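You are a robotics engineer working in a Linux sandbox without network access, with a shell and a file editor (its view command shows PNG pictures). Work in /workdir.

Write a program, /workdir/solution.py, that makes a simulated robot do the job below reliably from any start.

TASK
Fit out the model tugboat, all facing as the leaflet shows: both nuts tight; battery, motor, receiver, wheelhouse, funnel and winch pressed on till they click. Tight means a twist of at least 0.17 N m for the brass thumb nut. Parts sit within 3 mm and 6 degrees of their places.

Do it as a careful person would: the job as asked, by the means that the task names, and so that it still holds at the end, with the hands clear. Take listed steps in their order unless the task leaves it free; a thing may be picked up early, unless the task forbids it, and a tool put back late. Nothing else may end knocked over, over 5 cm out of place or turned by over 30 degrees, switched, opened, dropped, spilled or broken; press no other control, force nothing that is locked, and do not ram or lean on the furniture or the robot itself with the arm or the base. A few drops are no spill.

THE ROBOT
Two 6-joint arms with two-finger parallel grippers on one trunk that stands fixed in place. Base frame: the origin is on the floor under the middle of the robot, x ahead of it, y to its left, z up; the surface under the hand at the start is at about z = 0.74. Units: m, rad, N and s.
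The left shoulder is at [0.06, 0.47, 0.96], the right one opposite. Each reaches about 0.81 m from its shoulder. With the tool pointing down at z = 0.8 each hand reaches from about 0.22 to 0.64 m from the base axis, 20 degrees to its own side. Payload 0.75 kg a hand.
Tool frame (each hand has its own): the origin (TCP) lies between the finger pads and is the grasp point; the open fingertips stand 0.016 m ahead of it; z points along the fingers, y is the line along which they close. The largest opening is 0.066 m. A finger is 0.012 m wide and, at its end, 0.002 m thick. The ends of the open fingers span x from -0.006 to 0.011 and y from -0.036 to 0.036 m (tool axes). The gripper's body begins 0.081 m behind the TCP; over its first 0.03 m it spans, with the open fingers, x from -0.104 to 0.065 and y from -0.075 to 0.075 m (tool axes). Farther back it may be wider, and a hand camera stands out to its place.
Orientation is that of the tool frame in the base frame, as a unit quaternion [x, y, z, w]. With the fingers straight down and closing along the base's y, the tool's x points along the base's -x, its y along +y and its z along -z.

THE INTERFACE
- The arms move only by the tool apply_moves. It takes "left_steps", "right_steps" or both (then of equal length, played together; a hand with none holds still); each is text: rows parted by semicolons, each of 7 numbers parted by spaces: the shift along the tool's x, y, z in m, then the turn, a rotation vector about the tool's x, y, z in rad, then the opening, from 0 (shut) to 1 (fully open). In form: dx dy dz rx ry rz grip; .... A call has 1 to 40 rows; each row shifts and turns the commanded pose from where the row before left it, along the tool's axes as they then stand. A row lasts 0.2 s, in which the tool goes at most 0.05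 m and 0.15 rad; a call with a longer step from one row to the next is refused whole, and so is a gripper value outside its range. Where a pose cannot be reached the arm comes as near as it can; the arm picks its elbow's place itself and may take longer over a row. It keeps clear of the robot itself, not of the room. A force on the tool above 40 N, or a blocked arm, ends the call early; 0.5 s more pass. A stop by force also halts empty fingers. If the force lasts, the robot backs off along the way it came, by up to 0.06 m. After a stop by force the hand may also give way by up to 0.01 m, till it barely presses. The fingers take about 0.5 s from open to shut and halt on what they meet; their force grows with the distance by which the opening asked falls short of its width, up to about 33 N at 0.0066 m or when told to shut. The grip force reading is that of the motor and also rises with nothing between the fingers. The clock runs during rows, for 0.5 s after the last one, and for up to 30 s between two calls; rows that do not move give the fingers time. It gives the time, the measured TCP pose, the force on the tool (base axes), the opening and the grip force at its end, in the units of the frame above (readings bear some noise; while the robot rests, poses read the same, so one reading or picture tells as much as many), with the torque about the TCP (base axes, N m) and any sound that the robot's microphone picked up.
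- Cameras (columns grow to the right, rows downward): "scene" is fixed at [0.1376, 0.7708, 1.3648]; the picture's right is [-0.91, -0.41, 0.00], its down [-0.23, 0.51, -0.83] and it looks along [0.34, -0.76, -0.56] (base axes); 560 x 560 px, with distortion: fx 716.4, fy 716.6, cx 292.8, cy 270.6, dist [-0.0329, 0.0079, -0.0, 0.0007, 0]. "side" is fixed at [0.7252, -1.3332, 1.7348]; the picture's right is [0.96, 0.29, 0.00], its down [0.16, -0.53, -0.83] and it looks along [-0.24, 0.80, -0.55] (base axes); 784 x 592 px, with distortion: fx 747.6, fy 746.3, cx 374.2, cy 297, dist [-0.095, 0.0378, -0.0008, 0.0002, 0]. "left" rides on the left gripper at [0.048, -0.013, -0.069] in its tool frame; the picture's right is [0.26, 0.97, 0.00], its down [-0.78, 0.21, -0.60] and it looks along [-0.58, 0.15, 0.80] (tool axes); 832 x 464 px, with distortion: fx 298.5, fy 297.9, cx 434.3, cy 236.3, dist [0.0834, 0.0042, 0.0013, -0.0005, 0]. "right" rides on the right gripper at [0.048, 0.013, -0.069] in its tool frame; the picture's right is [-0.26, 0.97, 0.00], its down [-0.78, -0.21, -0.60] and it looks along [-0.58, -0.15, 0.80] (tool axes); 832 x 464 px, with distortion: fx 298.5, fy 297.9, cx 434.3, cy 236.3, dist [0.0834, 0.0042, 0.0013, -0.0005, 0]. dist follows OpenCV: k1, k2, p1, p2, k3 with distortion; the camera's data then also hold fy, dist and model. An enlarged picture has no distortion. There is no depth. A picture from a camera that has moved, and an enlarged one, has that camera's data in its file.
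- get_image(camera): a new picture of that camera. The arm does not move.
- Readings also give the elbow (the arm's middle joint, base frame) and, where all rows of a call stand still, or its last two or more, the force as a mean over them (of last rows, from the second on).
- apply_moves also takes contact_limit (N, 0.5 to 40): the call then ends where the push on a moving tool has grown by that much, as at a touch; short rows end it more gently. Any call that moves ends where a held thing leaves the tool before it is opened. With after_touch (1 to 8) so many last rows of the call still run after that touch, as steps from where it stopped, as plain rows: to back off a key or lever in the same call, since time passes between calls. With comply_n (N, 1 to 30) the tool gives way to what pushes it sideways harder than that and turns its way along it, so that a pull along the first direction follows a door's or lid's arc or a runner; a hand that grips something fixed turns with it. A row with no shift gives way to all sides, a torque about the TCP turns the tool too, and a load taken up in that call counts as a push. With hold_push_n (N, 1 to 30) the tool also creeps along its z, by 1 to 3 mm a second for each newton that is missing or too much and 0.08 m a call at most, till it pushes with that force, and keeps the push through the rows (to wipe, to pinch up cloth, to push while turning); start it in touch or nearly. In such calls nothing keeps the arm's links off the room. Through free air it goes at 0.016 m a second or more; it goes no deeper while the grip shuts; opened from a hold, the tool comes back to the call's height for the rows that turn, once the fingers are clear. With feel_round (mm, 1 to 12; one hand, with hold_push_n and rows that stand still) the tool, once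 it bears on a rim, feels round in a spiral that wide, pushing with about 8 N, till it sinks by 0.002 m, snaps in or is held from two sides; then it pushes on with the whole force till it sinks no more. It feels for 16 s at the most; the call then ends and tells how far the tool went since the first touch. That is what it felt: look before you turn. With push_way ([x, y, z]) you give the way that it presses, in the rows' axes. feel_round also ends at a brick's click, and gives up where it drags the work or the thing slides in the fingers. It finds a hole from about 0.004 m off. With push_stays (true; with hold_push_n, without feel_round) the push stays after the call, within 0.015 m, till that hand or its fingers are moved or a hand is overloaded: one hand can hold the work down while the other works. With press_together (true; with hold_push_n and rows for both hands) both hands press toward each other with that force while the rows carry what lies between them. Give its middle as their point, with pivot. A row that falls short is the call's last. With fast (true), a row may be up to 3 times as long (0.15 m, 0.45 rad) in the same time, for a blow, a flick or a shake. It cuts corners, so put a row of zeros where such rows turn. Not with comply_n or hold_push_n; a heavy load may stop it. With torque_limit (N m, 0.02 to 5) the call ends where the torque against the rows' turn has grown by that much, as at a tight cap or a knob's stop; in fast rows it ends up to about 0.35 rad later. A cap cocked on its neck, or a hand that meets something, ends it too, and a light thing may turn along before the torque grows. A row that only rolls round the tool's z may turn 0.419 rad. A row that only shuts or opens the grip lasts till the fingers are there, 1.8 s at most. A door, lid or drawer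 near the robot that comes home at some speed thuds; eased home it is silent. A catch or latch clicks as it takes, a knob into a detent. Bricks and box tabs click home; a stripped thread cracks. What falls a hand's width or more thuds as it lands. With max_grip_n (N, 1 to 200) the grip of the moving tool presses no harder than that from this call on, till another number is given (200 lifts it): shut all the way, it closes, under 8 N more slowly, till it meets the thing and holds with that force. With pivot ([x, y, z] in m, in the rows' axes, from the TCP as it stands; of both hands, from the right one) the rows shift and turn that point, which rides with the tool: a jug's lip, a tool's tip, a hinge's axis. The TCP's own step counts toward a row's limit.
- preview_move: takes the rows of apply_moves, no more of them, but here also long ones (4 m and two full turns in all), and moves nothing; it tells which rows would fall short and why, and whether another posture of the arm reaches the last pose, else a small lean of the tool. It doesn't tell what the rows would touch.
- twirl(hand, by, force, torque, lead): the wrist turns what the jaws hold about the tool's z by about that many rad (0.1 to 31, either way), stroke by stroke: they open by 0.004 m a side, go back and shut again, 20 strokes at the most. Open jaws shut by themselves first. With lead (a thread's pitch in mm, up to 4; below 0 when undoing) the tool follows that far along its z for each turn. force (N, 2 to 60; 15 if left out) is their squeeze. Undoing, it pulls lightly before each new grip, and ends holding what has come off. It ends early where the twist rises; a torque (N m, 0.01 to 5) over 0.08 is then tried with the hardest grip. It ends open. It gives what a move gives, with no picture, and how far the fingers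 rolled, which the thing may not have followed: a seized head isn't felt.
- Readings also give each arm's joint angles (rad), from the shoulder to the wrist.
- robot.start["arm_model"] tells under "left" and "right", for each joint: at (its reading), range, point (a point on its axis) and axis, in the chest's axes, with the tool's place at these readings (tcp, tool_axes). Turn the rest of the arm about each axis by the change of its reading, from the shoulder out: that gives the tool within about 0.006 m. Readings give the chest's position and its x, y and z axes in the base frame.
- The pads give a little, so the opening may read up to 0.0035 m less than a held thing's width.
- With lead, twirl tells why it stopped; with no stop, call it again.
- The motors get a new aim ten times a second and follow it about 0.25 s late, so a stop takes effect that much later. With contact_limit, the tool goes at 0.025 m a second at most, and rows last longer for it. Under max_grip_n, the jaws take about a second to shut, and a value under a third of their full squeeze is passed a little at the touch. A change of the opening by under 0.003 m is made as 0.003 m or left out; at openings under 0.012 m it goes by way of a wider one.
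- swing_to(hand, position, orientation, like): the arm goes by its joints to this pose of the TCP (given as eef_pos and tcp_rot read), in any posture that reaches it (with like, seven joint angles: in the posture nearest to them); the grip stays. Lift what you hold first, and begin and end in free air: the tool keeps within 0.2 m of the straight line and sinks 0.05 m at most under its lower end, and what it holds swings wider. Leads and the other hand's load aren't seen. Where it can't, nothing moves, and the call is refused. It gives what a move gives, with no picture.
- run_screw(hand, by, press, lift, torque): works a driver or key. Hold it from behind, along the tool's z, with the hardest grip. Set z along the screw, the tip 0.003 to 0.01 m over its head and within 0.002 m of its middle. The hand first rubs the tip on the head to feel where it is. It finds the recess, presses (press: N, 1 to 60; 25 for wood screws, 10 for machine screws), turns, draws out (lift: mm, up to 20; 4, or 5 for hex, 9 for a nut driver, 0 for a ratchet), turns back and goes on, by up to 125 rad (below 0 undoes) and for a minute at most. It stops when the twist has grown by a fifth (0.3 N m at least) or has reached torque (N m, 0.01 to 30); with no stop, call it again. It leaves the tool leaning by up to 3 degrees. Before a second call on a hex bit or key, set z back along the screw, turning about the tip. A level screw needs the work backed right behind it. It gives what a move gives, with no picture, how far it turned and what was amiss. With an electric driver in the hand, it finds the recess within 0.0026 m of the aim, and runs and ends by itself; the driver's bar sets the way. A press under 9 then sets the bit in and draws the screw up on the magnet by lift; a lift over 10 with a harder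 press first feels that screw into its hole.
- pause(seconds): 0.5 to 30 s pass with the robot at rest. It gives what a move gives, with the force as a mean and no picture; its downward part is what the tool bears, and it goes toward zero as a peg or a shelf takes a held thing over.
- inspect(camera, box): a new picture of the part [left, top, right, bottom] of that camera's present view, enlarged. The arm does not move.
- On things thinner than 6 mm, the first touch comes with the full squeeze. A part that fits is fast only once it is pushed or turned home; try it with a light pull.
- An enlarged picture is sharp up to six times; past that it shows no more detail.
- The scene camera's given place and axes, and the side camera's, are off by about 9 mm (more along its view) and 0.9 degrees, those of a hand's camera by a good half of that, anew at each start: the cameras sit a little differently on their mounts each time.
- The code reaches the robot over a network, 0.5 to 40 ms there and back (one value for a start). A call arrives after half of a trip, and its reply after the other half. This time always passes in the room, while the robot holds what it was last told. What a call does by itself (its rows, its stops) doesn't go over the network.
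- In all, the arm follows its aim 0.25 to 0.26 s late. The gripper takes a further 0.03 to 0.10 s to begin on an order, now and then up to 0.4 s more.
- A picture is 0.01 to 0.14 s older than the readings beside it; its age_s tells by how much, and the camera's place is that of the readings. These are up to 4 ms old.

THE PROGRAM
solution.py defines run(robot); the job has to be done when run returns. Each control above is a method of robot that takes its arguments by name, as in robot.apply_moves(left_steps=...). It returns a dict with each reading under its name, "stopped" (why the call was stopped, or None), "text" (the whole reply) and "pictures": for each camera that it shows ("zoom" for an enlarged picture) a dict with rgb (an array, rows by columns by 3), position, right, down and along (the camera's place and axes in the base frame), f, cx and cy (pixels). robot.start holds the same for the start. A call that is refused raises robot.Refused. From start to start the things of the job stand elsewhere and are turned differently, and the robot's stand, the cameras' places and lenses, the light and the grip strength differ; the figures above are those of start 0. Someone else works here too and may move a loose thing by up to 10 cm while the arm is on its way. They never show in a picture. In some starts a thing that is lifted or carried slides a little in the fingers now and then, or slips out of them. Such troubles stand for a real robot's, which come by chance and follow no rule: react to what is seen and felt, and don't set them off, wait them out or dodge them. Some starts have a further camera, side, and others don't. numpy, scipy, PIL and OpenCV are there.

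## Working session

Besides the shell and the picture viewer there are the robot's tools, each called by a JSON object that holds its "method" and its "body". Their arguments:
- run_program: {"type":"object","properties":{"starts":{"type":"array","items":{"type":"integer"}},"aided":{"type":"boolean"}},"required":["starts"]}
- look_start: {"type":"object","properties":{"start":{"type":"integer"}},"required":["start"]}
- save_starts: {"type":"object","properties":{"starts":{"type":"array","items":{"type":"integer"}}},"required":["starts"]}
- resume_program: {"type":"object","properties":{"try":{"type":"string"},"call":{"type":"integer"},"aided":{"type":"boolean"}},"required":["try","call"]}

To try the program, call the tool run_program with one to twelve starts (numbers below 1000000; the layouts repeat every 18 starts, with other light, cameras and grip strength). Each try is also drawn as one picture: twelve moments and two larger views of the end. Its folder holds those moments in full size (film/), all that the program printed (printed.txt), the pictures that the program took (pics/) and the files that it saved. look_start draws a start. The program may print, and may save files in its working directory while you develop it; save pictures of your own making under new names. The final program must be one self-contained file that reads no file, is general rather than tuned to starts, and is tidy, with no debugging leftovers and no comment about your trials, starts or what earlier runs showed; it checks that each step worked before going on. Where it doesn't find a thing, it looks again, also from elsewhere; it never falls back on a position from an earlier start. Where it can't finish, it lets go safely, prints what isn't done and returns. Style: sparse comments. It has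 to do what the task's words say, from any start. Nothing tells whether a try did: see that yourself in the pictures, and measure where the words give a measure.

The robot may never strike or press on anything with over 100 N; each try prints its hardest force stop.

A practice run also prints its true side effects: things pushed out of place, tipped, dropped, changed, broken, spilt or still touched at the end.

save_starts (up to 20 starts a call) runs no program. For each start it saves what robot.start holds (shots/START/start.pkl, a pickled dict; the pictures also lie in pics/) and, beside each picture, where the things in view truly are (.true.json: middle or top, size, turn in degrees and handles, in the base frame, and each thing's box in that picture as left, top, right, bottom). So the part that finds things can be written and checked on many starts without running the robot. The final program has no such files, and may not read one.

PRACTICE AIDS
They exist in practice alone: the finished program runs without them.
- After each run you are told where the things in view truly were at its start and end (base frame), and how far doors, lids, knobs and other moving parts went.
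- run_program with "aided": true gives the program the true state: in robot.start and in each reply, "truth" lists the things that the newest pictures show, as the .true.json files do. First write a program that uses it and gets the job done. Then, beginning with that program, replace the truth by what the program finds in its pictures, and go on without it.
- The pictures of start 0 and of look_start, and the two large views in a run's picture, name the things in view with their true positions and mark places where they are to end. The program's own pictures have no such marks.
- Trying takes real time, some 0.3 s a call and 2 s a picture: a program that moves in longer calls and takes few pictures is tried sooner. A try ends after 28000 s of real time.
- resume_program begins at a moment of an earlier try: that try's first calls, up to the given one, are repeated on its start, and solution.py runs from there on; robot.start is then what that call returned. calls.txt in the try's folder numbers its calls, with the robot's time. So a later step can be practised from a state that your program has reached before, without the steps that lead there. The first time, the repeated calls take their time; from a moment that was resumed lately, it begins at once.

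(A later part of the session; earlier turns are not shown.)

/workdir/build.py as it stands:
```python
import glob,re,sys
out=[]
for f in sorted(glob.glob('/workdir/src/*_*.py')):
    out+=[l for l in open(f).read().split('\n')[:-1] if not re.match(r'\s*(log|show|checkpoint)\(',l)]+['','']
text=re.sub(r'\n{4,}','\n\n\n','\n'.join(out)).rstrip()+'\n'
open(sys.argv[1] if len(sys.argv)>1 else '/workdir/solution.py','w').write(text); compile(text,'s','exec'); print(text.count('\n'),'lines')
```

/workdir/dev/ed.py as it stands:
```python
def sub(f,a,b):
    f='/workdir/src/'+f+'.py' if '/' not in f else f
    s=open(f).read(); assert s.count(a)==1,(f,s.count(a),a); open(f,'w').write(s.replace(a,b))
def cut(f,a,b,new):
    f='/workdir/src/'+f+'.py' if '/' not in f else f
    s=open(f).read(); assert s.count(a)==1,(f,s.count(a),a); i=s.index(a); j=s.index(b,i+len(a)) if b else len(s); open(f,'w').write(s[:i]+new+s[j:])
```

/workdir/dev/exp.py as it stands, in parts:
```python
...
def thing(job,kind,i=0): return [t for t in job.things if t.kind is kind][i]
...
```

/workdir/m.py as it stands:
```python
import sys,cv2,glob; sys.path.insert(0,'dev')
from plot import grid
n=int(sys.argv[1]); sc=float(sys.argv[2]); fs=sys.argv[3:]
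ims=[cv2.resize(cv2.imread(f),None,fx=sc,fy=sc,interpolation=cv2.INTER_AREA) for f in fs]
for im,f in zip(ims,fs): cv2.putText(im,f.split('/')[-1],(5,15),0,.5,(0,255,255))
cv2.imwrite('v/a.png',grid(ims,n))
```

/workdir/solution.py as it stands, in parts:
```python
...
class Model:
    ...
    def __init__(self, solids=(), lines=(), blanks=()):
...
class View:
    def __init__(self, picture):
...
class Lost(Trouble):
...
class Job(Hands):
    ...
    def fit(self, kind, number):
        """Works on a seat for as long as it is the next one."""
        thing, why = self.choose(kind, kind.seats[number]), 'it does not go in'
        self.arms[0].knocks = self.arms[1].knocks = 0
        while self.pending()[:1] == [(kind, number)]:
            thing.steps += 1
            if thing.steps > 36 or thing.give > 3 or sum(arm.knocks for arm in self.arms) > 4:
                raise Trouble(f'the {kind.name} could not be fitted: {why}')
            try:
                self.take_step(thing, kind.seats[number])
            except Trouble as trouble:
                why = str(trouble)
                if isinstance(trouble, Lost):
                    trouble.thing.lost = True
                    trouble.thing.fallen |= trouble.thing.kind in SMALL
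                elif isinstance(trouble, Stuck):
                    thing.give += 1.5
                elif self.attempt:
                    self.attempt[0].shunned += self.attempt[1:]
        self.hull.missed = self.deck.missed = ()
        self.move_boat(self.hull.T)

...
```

View /workdir/runs/054_start105/film.png

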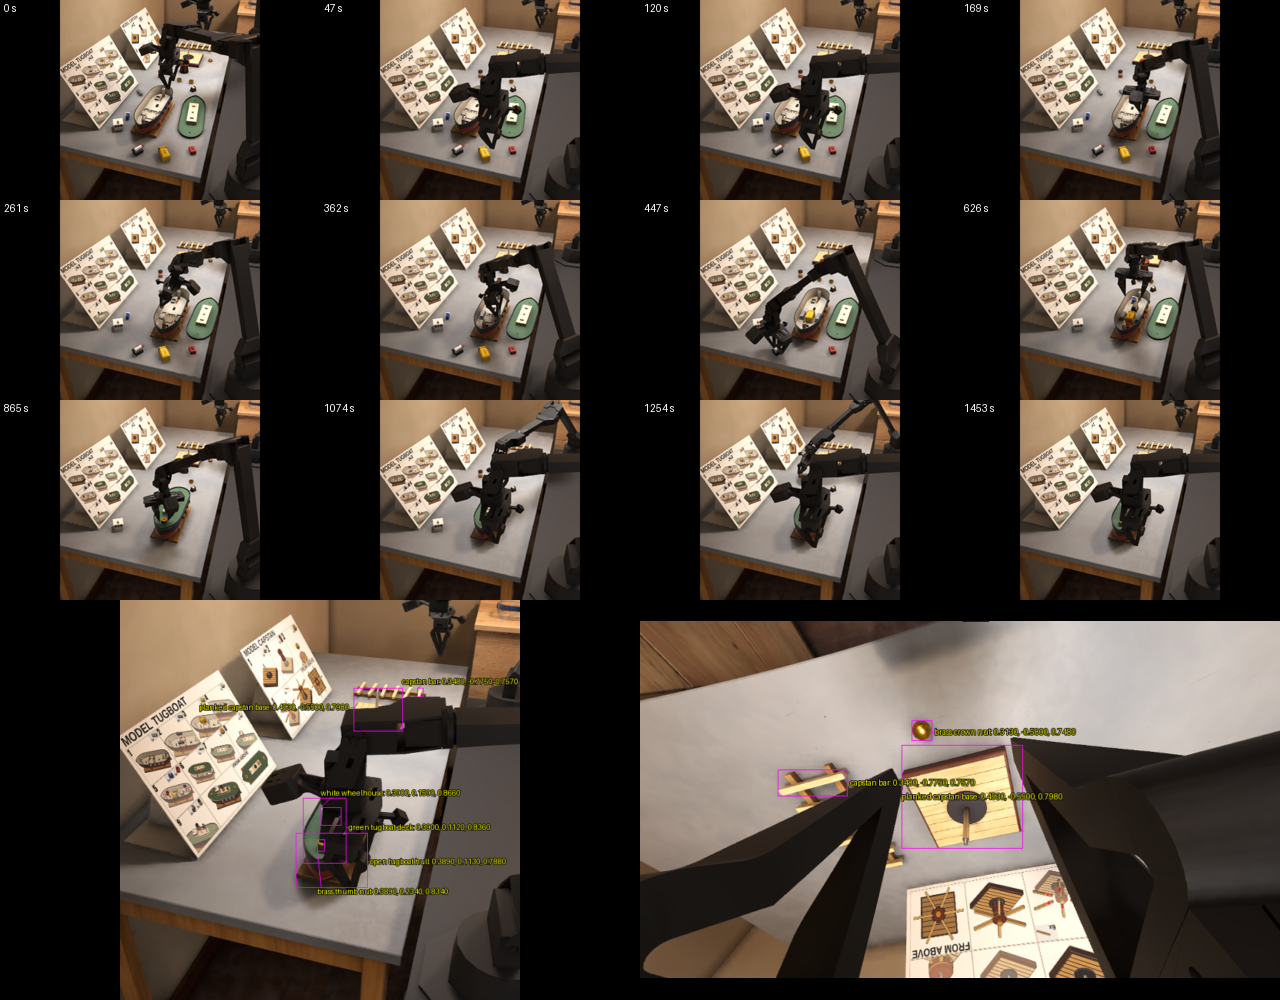

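```bash
cd /workdir; ls runs/054_start105 runs/054_start105/film; tail -5 runs/054_start105/calls.txt | cut -c1-300; for r in runs/054_*; do echo $r $(grep -c "left the tool" $r/calls.txt) $(grep -ci "thud" $r/calls.txt) $(grep -ci click $r/calls.txt); done
```

```text
runs/054_start105:
calls.txt
film
film.png
pics
printed.txt
solution.py

runs/054_start105/film:
00_0s.png
01_47s.png
02_120s.png
03_169s.png
04_261s.png
05_362s.png
06_447s.png
07_626s.png
08_865s.png
09_1074s.png
10_1254s.png
11_1453s.png
714 1443.3 s apply_moves
715 1445.1 s apply_moves
716 1446.4 s apply_moves
717 1447.2 s swing_to
718 1453.4 s apply_moves
runs/054_start102 0 0 0
runs/054_start103 0 0 0
runs/054_start104 0 0 0
runs/054_start105 0 0 0
runs/054_start108 0 0 0
runs/054_start109 0 0 0
runs/054_start110 0 0 0
runs/054_start111 0 0 0
```

```bash
cd /workdir; ls runs/054_start105/pics | head -150 | tr '\n' ' '; grep -n get_image runs/054_start105/calls.txt | awk -F'[: ]' '{printf "%s@%s ", $2,$3}'
```

```text
000_left.json 000_left.png 000_right.json 000_right.png 000_scene.json 000_scene.png 000_side.json 000_side.png 006_left.json 006_left.png 008_left.json 008_left.png 011_left.json 011_left.png 013_left.json 013_left.png 016_left.json 016_left.png 018_left.json 018_left.png 021_left.json 021_left.png 023_left.json 023_left.png 026_left.json 026_left.png 028_left.json 028_left.png 032_right.json 032_right.png 035_right.json 035_right.png 037_right.json 037_right.png 040_right.json 040_right.png 043_right.json 043_right.png 045_right.json 045_right.png 048_right.json 048_right.png 050_right.json 050_right.png 053_right.json 053_right.png 055_right.json 055_right.png 060_left.json 060_left.png 069_left.json 069_left.png 078_left.json 078_left.png 083_left.json 083_left.png 100_left.json 100_left.png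 109_right.json 109_right.png 116_right.json 116_right.png 136_left.json 136_left.png 143_left.json 143_left.png 147_left.json 147_left.png 149_left.json 149_left.png 164_left.json 164_left.png 170_right.json 170_right.png 178_right.json 178_right.png 193_left.json 193_left.png 201_left.json 201_left.png 203_left.json 203_left.png 206_left.json 206_left.png 218_left.json 218_left.png 222_left.json 222_left.png 231_left.json 231_left.png 233_left.json 233_left.png 235_left.json 235_left.png 250_left.json 250_left.png 259_left.json 259_left.png 261_left.json 261_left.png 263_left.json 263_left.png 278_left.json 278_left.png 297_left.json 297_left.png 310_left.json 310_left.png 317_left.json 317_left.png 319_left.json 319_left.png 321_left.json 321_left.png 338_left.json 338_left.png 342_left.json 342_left.png 350_left.json 350_left.png 352_left.json 352_left.png 354_left.json 354_left.png 367_left.json 367_left.png 370_left.json 370_left.png 377_left.json 377_left.png 379_left.json 379_left.png 393_left.json 393_left.png 399_right.json 399_right.png 406_right.json 406_right.png 421_left.json 421_left.png 429_left.json 429_left.png 431_left.json 431_left.png 442_left.json 442_left.png 445_left.json 445_left.png 458_left.json 458_left.png 5@7.4 7@11.2 9@15.2 11@19.2 13@24.4 15@28.8 17@33.6 19@37.8 21@40.8 23@43.6 26@50.4 28@54.2 30@58.2 32@62.2 34@67.5 36@71.9 38@76.7 40@80.9 42@83.9 44@86.7 47@127.6 55@137.6 63@149.0 67@155.5 82@177.0 89@199.9 96@208.9 113@243.1 120@251.9 123@261.9 125@264.3 139@282.5 144@305.2 151@313.9 164@343.6 172@353.4 174@359.9 176@362.2 187@386.3 191@396.1 199@406.4 201@410.6 203@412.9 217@440.7 225@451.0 227@455.9 229@458.2 243@498.0 261@519.8 273@543.0 280@552.0 282@556.4 284@558.7 300@581.9 304@591.8 311@600.6 313@605.8 315@608.1 327@626.2 330@635.9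 337@644.7 339@653.0 352@672.6 357@694.3 364@703.0 378@731.8 386@741.6 388@746.4 399@761.3 402@765.2 414@793.6 423@817.9 434@844.5 441@866.2 449@889.2 456@910.9 461@923.3 470@946.0 478@955.7 480@960.1 489@972.7 492@982.7 506@1013.8 522@1046.2 535@1074.6 542@1096.4 549@1118.4 556@1140.0 561@1152.2 575@1180.6 594@1203.9 596@1208.2 614@1251.0 621@1259.8 624@1271.1 639@1295.3 663@1344.8 671@1356.5 673@1363.5 689@1406.3 696@1415.2 698@1420.3 
```

```bash
cd /workdir; P=runs/054_start105/pics; python3 m.py 2 0.8 $P/338_left.png $P/354_left.png $P/367_left.png $P/370_left.png
```

```text
(no output)
```

View /workdir/v/a.png

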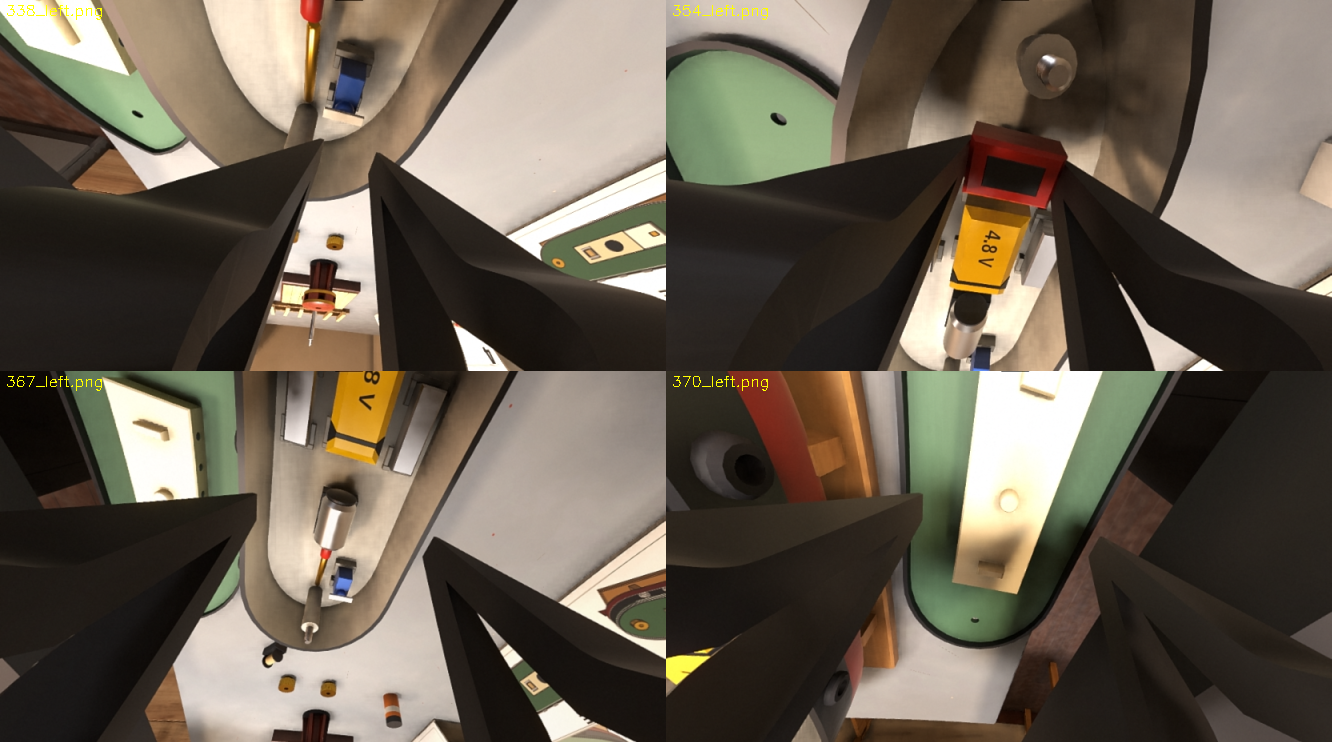

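```bash
cd /workdir; cat src/h_arm.py; sed -n 120,306p src/j_plan.py
```

```text
# ---------------------------------------------------------------- an arm

FULL_OPEN = 0.066
TRAVEL = TABLE + 0.22


class Trouble(Exception):
    pass


class Lost(Trouble):
    def __init__(self, thing):
        super().__init__(f'the {thing.kind.name} is not where it was')
        self.thing = thing


def upright(p, yaw=0.0, pitch=0.0):
    """A tool pose with the fingers down; at yaw 0 the camera is on the robot's side and pitch > 0 lifts it."""
    return pose(rot(UP * yaw) @ np.diag([-1.0, 1, -1]) @ rot([0, pitch, 0]), p)


def plumb(T, p):
    """The tool pose at p with the fingers straight down that is turned most like T."""
    return pose(turn_onto(T[:3, 2], -UP) @ T[:3, :3], p)


def raised(T, dz):
    return shift(0, 0, dz) @ T


def line(A, B, step=0.04, turn=0.12):
    d = gap(A, B)
    n = int(max(norm(d[:3]) / step, norm(d[3:]) / turn)) + 1
    return [nudge(A, d * (i + 1) / n) for i in range(n)]


class Arm:
    """Poses are true ones, except for read (what the motors tell) and aim (what they were told).
    After a push or a stop the aim is adrift: known only roughly."""

    held, snapped, jolted, knocks = None, False, False, 0

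    def __init__(self, robot, side):
        self.robot, self.side = robot, side
        self.chain = Chain(robot.start['arm_model'][side], robot.start['chest position'])
        self.note(robot.start)
        self.calibration = Calibration(self.chain, inv(self.read) @ View(robot.start['pictures'][side]).given)
        self.aim, self.adrift, self.opening = self.read, True, self.width
        self.swing(raised(self.read, 0.01))

    def note(self, reply):
        self.reply = reply
        self.snapped |= 'snap' in reply['text']
        knocked = 'passed its limit' in str(reply['stopped'])
        self.knocks += knocked
        self.jolted |= knocked or 'thud' in reply['text']
        self.halted = bool(reply['stopped']) or 'out of reach' in reply['text']
        self.read = pose(Rotation.from_quat(reply[self.side + '_tcp_rot']).as_matrix(), reply[self.side + '_eef_pos'])
        self.q = self.chain.angles(self.read)
        self.width = reply[self.side + '_width']
        self.force = np.array(reply.get(self.side + '_mean force', reply[self.side + '_force']))

    @property
    def T(self):
        return self.calibration.tool(self.q)

    def reading_for(self, T):
        return self.chain.tool(self.calibration.reading_for(self.chain.within(T)))

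    def aim_for(self, T):
        """The aim that brings the sinking hand to T."""
        read = self.reading_for(T)
        out = read[:2, 3] - self.chain.shoulder[:2]
        return self.chain.within(shift(*(out * 0.004), 0.012 * norm(out)) @ read)

    def swing(self, aim):
        with contextlib.suppress(self.robot.Refused):
            self.note(self.robot.swing_to(hand=self.side, position=aim[:3, 3].tolist(), like=self.chain.posture(aim),
                                          orientation=Rotation.from_matrix(aim[:3, :3]).as_quat().tolist()))
            self.aim, self.adrift = aim, False
        self.check_hold()

    def play(self, aims=(), rest=2, **options):
        """Leads the aim through poses; False if the robot stopped on the way."""
        rows = []
        for aim in aims:
            for T in line(self.aim, aim, 0.048, 0.145):
                rows.append(np.round(gap(self.aim, T), 6))
                self.aim = nudge(self.aim, rows[-1])
        rows += [np.zeros(6)] * rest
        grip = min(self.opening / FULL_OPEN, 1)
        for i in range(0, len(rows), 40):
            text = ';'.join(' '.join(f'{v:.6f}' for v in (*row, grip)) for row in rows[i:i + 40])
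            self.note(self.robot.apply_moves(**{self.side + '_steps': text}, **options))
            if self.halted:
                self.aim, self.adrift = self.read, True
                break
        self.check_hold()
        return not self.halted

    def check_hold(self):
        thing = self.held
        if thing:
            thing.T = self.T @ self.grip
            if self.width < self.grasp.width - 5 * MM or 'left the tool' in str(self.reply['stopped']):
                self.held, thing.fallen = None, True
                raise Lost(thing)

    def travel(self, T, heights=lambda way: TRAVEL, pace=0.04):
        """Up, across and down to T; heights tells how high each pose of the way across has to be."""
        for _ in range(3):
            start = self.T
            turn = np.abs(self.chain.angles(start) - self.chain.angles(T)).max() + norm(start[:3, 2] - T[:3, 2])
            count = int(max(norm(start[:2, 3] - T[:2, 3]) / pace, turn / 0.13)) + 2
            way = self.chain.between(start, T, np.linspace(0, 1, count))
            way[:, 2, 3] = np.maximum(way[:, 2, 3], heights(way))
            if self.adrift:
                lift = line(self.aim, raised(self.aim, way[0, 2, 3] - start[2, 3]), pace)
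                self.play(self.chain.within(np.array(lift)))
                self.swing(self.chain.within(raised(self.read, 0.015)))
            near = raised(T, min(way[-1, 2, 3] - T[2, 3], 0.06))
            poses = [X for A, B in itertools.pairwise([self.T, *way]) for X in line(A, B, pace * 1.2, 0.14)]
            if self.play([self.aim_for(X) for X in poses + line(way[-1], near, 0.022) + line(near, T, 0.013)]):
                return
            if self.reply['stopped']:
                break
        raise Trouble('the hand is held up on its way')

    def descend(self, T):
        self.play(line(self.aim, self.aim_for(T), 0.015))

    def step(self, T, drop, point):
        """Sinks by drop while a point of the hand moves over its place at T. The sticky elbow is spared."""
        now = self.T
        error = gap(now @ point, raised(T, apply(now, point[:3, 3])[2] - apply(T, point[:3, 3])[2]) @ point)
        J = adjoint(inv(point)) @ self.chain.slopes(self.q + self.calibration.x[:6])
        weight = np.linalg.inv(spread(0.4, 0.4, 0.4, 0.6, 0.6, 0.3))
        turn = np.linalg.solve(J.T @ weight @ J + np.diag([0, 0, 0.01 ** -2, 0, 0, 0]), J.T @ weight @ error)
        aim = raised(self.chain.tool(self.chain.angles(self.aim) + 0.8 * turn), -drop)
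        return self.play(line(self.aim, self.chain.within(aim), 0.008))

    def lower(self, T, point, tolerance, clear=0.0):
        """Brings the hand down to T in shrinking steps, or till it is held up.
        It stays clear above T while it is far off to the side."""
        owed = 0
        for count in range(12):
            error = (self.T @ point - T @ point)[:3, 3]
            off = max(norm(error[:2]), abs(gap(T, self.T)[5]) * 0.03)
            log('   lower', np.round(error / MM, 1), np.round(gap(T, self.T)[3:] / DEG, 1), round(owed / MM, 1), self.force[2])
            held_up = owed > 24 * MM or owed > 2 * MM and self.force[2] > 7
            if held_up or error[2] < 1.2 * MM and (off < tolerance or count > 7):
                break
            drop = max(error[2], 0) * (0.55 if error[2] > 4 * MM else 0.9)
            if off > 2.5 * tolerance and count < 5:
                drop = np.clip(0.6 * (error[2] - clear), 0, drop)
            before = self.read[2, 3]
            if not self.step(T, drop, point):
                raise Trouble('the hand met something on its way down')
            owed = 0 if before - self.read[2, 3] > 1.5 * MM else owed + drop

    def unstick(self):
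        """The aim at which the shoulder, having last sunk, is about to rise."""
        out = norm(self.read[:2, 3] - self.chain.shoulder[:2])
        return self.chain.tool(self.chain.angles(self.aim) - [0, 0.045 * out, 0.006, 0, 0, 0])

    def rise(self, height, speed=0.012):
        start = self.unstick()
        way = np.array([start, *line(start, raised(start, height), speed)])
        return self.play(self.chain.within(way))

    def push(self, force, aims=(), rest=2, **options):
        """Bears straight down."""
        self.play(aims, rest, hold_push_n=force, push_way=np.round(-self.T[2, :3], 4).tolist(), **options)
        self.aim, self.adrift = self.read, True

    def relax(self):
        """Gives way to what pushes the hand sideways, which would make a finger rub on its way out."""
        for _ in range(4):
            force, out = self.force[:2], self.read[:2, 3] - self.chain.shoulder[:2]
            if norm(force) > 3.5:
                log('   relax', self.force)
                self.play([shift(*(1.3 * force - out * (force @ out) / (out @ out)) * MM, 0) @ self.aim], rest=3)

    def roll(self, angle, **options):
        return self.play([self.aim @ flat((0, 0, 0), angle * share / 3) for share in (1, 2, 3)], **options)

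    def open(self, opening, **options):
        self.opening = min(opening, FULL_OPEN)
        self.play(rest=3, **options)

    def picture(self, box=None):
        if box is None:
            view = View(self.robot.get_image(camera=self.side)['pictures'][self.side])
        else:
            view = View(self.robot.inspect(camera=self.side, box=[int(v) for v in box])['pictures']['zoom'])
        view.arm, view.width, view.q = self, self.width, self.q
        return view

    return out


class Planner:
    """Weighs the ways of moving one thing among the others."""

    def __init__(self, arms, table, thing, others):
        self.arms, self.table, self.thing, self.kind = arms, table, thing, thing.kind
        with_boat = thing.seat is not None and thing.kind not in SMALL
        self.others = [other for other in others if other.seat is None or not with_boat]
        self.turning = thing.tumbled
        self.choice = turning_grasps(self.kind) if self.turning else grasps(self.kind)

    def room(self, tools, opening, load=np.zeros((0, 3)), give=0.0):
        """The least distance of the hand and the points of its load from all else, for each tool pose."""
        points = np.float32(np.vstack([load, hand_points(opening)]))
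        P = points @ np.float32(tools[:, :3, :3].transpose(0, 2, 1)) + np.float32(tools[:, None, :3, 3])
        x, y, z = P.transpose(2, 0, 1).copy()
        free = np.minimum(self.table.room(P) + 0.015 * self.thing.give, np.maximum(x - PLATFORM_X, z - PLATFORM_Z))
        least = np.minimum(free.min(1), z[:, -len(BODY_POINTS):].min(1) - TABLE - 6 * MM)
        least[z.min(1) < TABLE + MM] = -1
        index, x, y, z = np.arange(z.size), x.ravel(), y.ravel(), z.ravel()
        for other in sorted(self.others, key=lambda other: -other.top):
            index = index[z[index] < other.top + 2 * MM]
            (cx, cy), radius = other.T[:2, 3].tolist(), float(other.kind.radius + 25 * MM)
            near = index[np.abs(y[index] - cy) < radius]
            near = near[np.abs(x[near] - cx) < radius]
            sunk = apply(inv(raised(other.T, (1.5 - give / 2) * MM)), P.reshape(-1, 3)[near])
            np.minimum.at(least, near // len(points), np.float32(other.model.room(sunk)))
        return least

    def widest(self, tool, opening):
        """The opening, or a wider one where there is room for it."""
        wider = (min(opening + extra * MM, FULL_OPEN) for extra in (14, 7))
        return next((wide for wide in wider if self.room(tool[None], wide)[0] > 3 * MM), opening)

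    def heights(self, arm, way):
        """How high the hand has to be on a way for it and its load to pass over everything."""
        levels = np.arange(TABLE + 0.02, TRAVEL + 0.03, 0.01)
        tools = np.repeat(way[:, None], len(levels), 1)
        tools[..., 2, 3] = levels - 16 * MM
        free = self.room(arm.chain.within(tools).reshape(-1, 4, 4), arm.width, apply(arm.grip, self.kind.shell))
        needed = np.where(free.reshape(len(way), -1) < 15 * MM, levels + 0.01, TABLE).max(1)
        needed = np.maximum(needed, np.maximum(np.r_[needed[1:], 0], np.r_[0, needed[:-1]]))
        return np.minimum(np.maximum.accumulate(needed), np.maximum.accumulate(needed[::-1])[::-1])

    def judge(self, arm, choice, poses, give=0.0):
        """The cost of each grasp at each of the thing's poses; infinite where it cannot be had."""
        tools, give = poses[:, None] @ np.array([grasp.T for grasp in choice]), max(give, self.thing.give)
        askew, tilt = np.abs(tools[..., 2, 1]), np.arccos(np.clip(-tools[..., 2, 2], -1, 1))
        cost = np.array([grasp.cost for grasp in choice]) + (tilt / 0.6) ** 2 + (askew / 0.25) ** 2
        cost[(askew > 0.7) | (tilt > 1.05)] = np.inf
        openings = np.array([grasp.opening for grasp in choice])
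        for opening in set(openings):
            which = tuple(np.argwhere(np.isfinite(cost) & (openings == opening)).T)
            T = levelled(tools[which])
            extra = 3 * np.exp(-np.maximum(arm.chain.slack(T), 0) / 0.02)
            extra[~(arm.chain.allows(T, give) & arm.chain.allows(raised(T, 0.05), give))] = np.inf
            left = np.flatnonzero(np.isfinite(extra))
            for k in range(0, len(left), 200):
                free = self.room(T[left[k:k + 200]], opening - give * MM, give=give)
                extra[left[k:k + 200]] += np.where(free > 0, 4 * np.exp(-np.abs(free) / 0.004), np.inf)
            cost[which] += extra
        return cost

    def judge_seat(self, arm, choice, seat, give=0.0):
        """Parts are best pressed on straight from above, and nuts can only be turned so."""
        tilt = np.arccos(np.clip([-(seat @ grasp.T)[2, 2] for grasp in choice], -1, 1))
        return self.judge(arm, choice, seat @ self.kind.turns, give) + (tilt / (0.1 if self.kind is NUT else 0.2)) ** 2

    def spare(self, P):
        """How much bare table is left round each set of points."""
        to_edge = self.table.at(self.table.edge, P) + self.kind.radius / 8
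        return np.min([clearance(self.others, P), self.table.room(P), to_edge], (0, 2))

    def footprints(self, poses):
        corner, grid = self.thing.model.relief
        cells = np.argwhere(grid[::4, ::4, 1] < 2 * MM) * 4
        return level(corner[:2] + cells * MM, 2 * MM) @ poses[:, :3, :3].transpose(0, 2, 1) + poses[:, None, :3, 3]

    def stands(self, apart):
        """Level poses on the freest stretches of the table, by place and yaw."""
        P = plan_grid(0.012).reshape(-1, 3)
        P = P[(P[:, 0] > 0.235) & (P[:, 0] < 0.62) & (np.abs(P[:, 1]) < 0.42)]
        P = P[self.table.at(self.table.edge, P) > 0.06]
        radii = self.kind.radius + np.array([0, 0.024, 0.048])
        rings = (np.vstack([circle(UP * 2 * MM, r * share) for share in (0.4, 1)]) for r in radii)
        spare = np.array([self.spare(P[:, None] + ring).clip(0, 0.024) for ring in rings])
        places = []
        for i in np.argsort(-spare.sum(0)):
            if spare[0, i] > 9 * MM and all(norm(P[i] - p) > apart for p in places):
                places.append(P[i])
        return np.array([flat(p) @ YAWS for p in places]).reshape(-1, len(YAWS), 4, 4)

    def weigh(self, poses):
        self.poses = poses.reshape(-1, 4, 4)
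        self.cost = np.array([self.judge(arm, self.choice, self.poses) for arm in self.arms])

    def brink(self):
        """The cost of handling the thing near the table's edge, where it could fall off."""
        return 3.5 * np.exp((0.06 - self.table.at(self.table.edge, self.poses[:, :3, 3])) / 0.04)

    def onward(self):
        """For each arm and grasp: the least cost of setting the thing down, and of all that is left to do then."""
        return (self.cost + self.left[:, None]).min(1, initial=np.inf)

    def picks(self):
        """The cost of taking the thing as it lies, by arm, square grasp, skew and turn."""
        skews = SKEWS if self.kind in SMALL and (self.turning or not self.kind.round) else SKEWS[:1]
        cost = np.array([[self.judge(arm, [grasp.skewed(skew) for grasp in self.choice],
                                     swivel(self.thing.middle, skew) @ self.thing.T @ self.kind.turns)
                          for skew in skews] for arm in self.arms])
        tools = (self.thing.T @ self.kind.turns)[:, None] @ np.array([grasp.T for grasp in self.choice])
        for arm, tool in self.thing.shunned:
            cost[self.arms.index(arm)] += 2 * np.exp(-((tools - tool)[..., :3, :3] ** 2).sum((2, 3)) / 0.16)
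        return cost.transpose(0, 3, 1, 2)

    def choose(self, picks, onward):
        total = picks + onward[:, :, None, None]
        arm, grasp, skew, turn = np.unravel_index(total.argmin(), total.shape)
        if np.isinf(total.min()):
            raise Stuck(f'no grasp on the {self.kind.name} leads on')
        T = self.thing.T = self.thing.T @ self.kind.turns[turn]
        self.chosen, chosen = grasp, self.choice[grasp].skewed(SKEWS[skew])
        chosen.T = inv(T) @ swivel(self.thing.middle, chosen.skew) @ T @ chosen.square
        log('plan', self.kind.name, self.arms[arm].side, 'w', round(chosen.width / MM), 'tilt', round(np.arcsin((T @ chosen.T)[2, 0]) / DEG), 'skew', round(chosen.skew / DEG), 'cost', round(picks[arm, grasp, skew, turn], 1), round(onward[arm, grasp], 1))
        return self.arms[arm], chosen

    def toward(self, seat):
        """The arm and grasp with which to begin the way to a seat, if need be by way of stands on the table."""
        if self.turning:
            return self.toward_upright()
        picks = self.picks()
        onward = direct = np.array([self.judge_seat(arm, self.choice, seat).min(0) for arm in self.arms])
        if self.thing.ungauged:
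            onward = direct = np.tile([0 if grasp.width < 0.02 else np.inf for grasp in self.choice], (2, 1))
        self.weigh(np.zeros((0, 4, 4)))
        self.left = np.zeros(0)
        roundabout = (picks.min((2, 3)) + direct).min() > picks.min() + direct.min() + DETOUR
        if self.kind in SMALL and (roundabout or self.thing.fallen):
            self.weigh(self.stands(0.034))
            for _ in range(3):
                left = (self.cost + onward[:, None]).min((0, 2)).reshape(-1, len(YAWS))
                left = np.repeat(left.min(1), len(YAWS)) if self.kind.round else left.ravel()
                self.left = DETOUR + self.brink() + left
                onward = np.minimum(direct, self.onward())
        return self.choose(picks, onward)

    def toward_upright(self):
        """The same for the way back onto the part's foot, by quarter turns. It may be let go leaning a little."""
        rests = [R for R in self.kind.rests if R[2, 2] > self.thing.T[2, 2] - 0.3]
        for lean in np.array([(1, 0, 0), (-1, 0, 0), (0, 1, 0), (0, -1, 0)]) * 12 * DEG:
            rests.append(pose(rot(lean), -UP * (self.kind.shell @ rot(lean)[2]).min()))
        self.weigh(self.stands(0.09)[:8, :, None] @ np.array(rests))
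        up, height = self.poses[:, 2, 2], np.ptp(self.poses[:, 2, :3] @ self.kind.shell.T, axis=1)
        self.left = np.where(up > 0.97, 60 * (1 - up) + self.brink(), np.inf)
        for _ in range(4):
            further = (self.cost + self.onward()[:, None]).min((0, 2))
            self.left = np.where(up > 0.97, self.left, DETOUR + 60 * height + self.brink() + further)
        return self.choose(self.picks(), self.onward())

    def next_place(self, arm, seat):
        """Where to put the thing as it now sits in the fingers: a turn on its seat, or else a pose on the table."""
        actual = copy.copy(arm.grasp)
        actual.T, actual.cost, actual.opening = inv(arm.grip), 0, actual.width + 1.5 * GAP
        misfit = np.array([norm(gap(grasp.T, actual.T) * [30, 30, 30, 1, 1, 1]) for grasp in self.choice])
        unfit = self.turning or self.thing.ungauged or misfit.min() > 0.25
        direct = self.judge_seat(arm, [actual], seat, give=1.5)[:, 0] + (np.inf if unfit else 0)
        near = (misfit < misfit.min() + 0.25) | (np.arange(len(misfit)) == self.chosen)
        penalty = np.where(near, 20 * (misfit - misfit.min()), np.inf)
        detour = self.cost[self.arms.index(arm)] + self.left[:, None] + penalty
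        log('onward', round(direct.min(), 1), round(detour.min(initial=np.inf), 1), round(misfit.min(), 2))
        if direct.min() < detour.min(initial=np.inf):
            return self.kind.turns[direct.argmin()], None
        if np.isinf(detour).all():
            raise Trouble(f'the {self.kind.name} sits badly in the fingers')
        place, grasp = np.unravel_index(detour.argmin(), detour.shape)
        T = self.poses[place] @ self.choice[grasp].T @ arm.grip
        return None, raised(T, TABLE - apply(T, self.kind.shell)[:, 2].min())

    def to_table(self, poses, costs):
        """The arm, grasp and pose for a move to one of the poses."""
        self.weigh(poses)
        self.left = costs
        arm, grasp = self.choose(self.picks(), self.onward())
        return arm, grasp, poses[(self.cost[self.arms.index(arm), :, self.chosen] + costs).argmin()]
```

```bash
cd /workdir/dev; cat > e1.py <<'E'
from ed import *
sub('h_arm',"""    def __init__(self, thing):
        super().__init__(f'the {thing.kind.name} is not where it was')
""","""    def __init__(self, thing, how='is not where it was'):
        super().__init__(f'the {thing.kind.name} {how}')
""")
sub('h_arm',"""                self.held, thing.fallen = None, True
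                raise Lost(thing)
""","""                self.held, thing.fallen = None, True
                raise Lost(thing, 'slipped out of the fingers')
""")
sub('m_job',"""                why = str(trouble)
""","""                why = str(trouble)
                print('Trying again:', why)
""")
E
python3 e1.py; cd ..; python3 build.py; awk 'length>120' solution.py | wc -l; diff solution.py sol_053.py; cp solution.py sol_055.py; grep -n "#" solution.py | grep -v "# -----" | head
```

```text
2473 lines
0
880,881c880,881
<     def __init__(self, thing, how='is not where it was'):
<         super().__init__(f'the {thing.kind.name} {how}')
---
>     def __init__(self, thing):
>         super().__init__(f'the {thing.kind.name} is not where it was')
975c975
<                 raise Lost(thing, 'slipped out of the fingers')
---
>                 raise Lost(thing)
2437d2436
<                 print('Trying again:', why)
```

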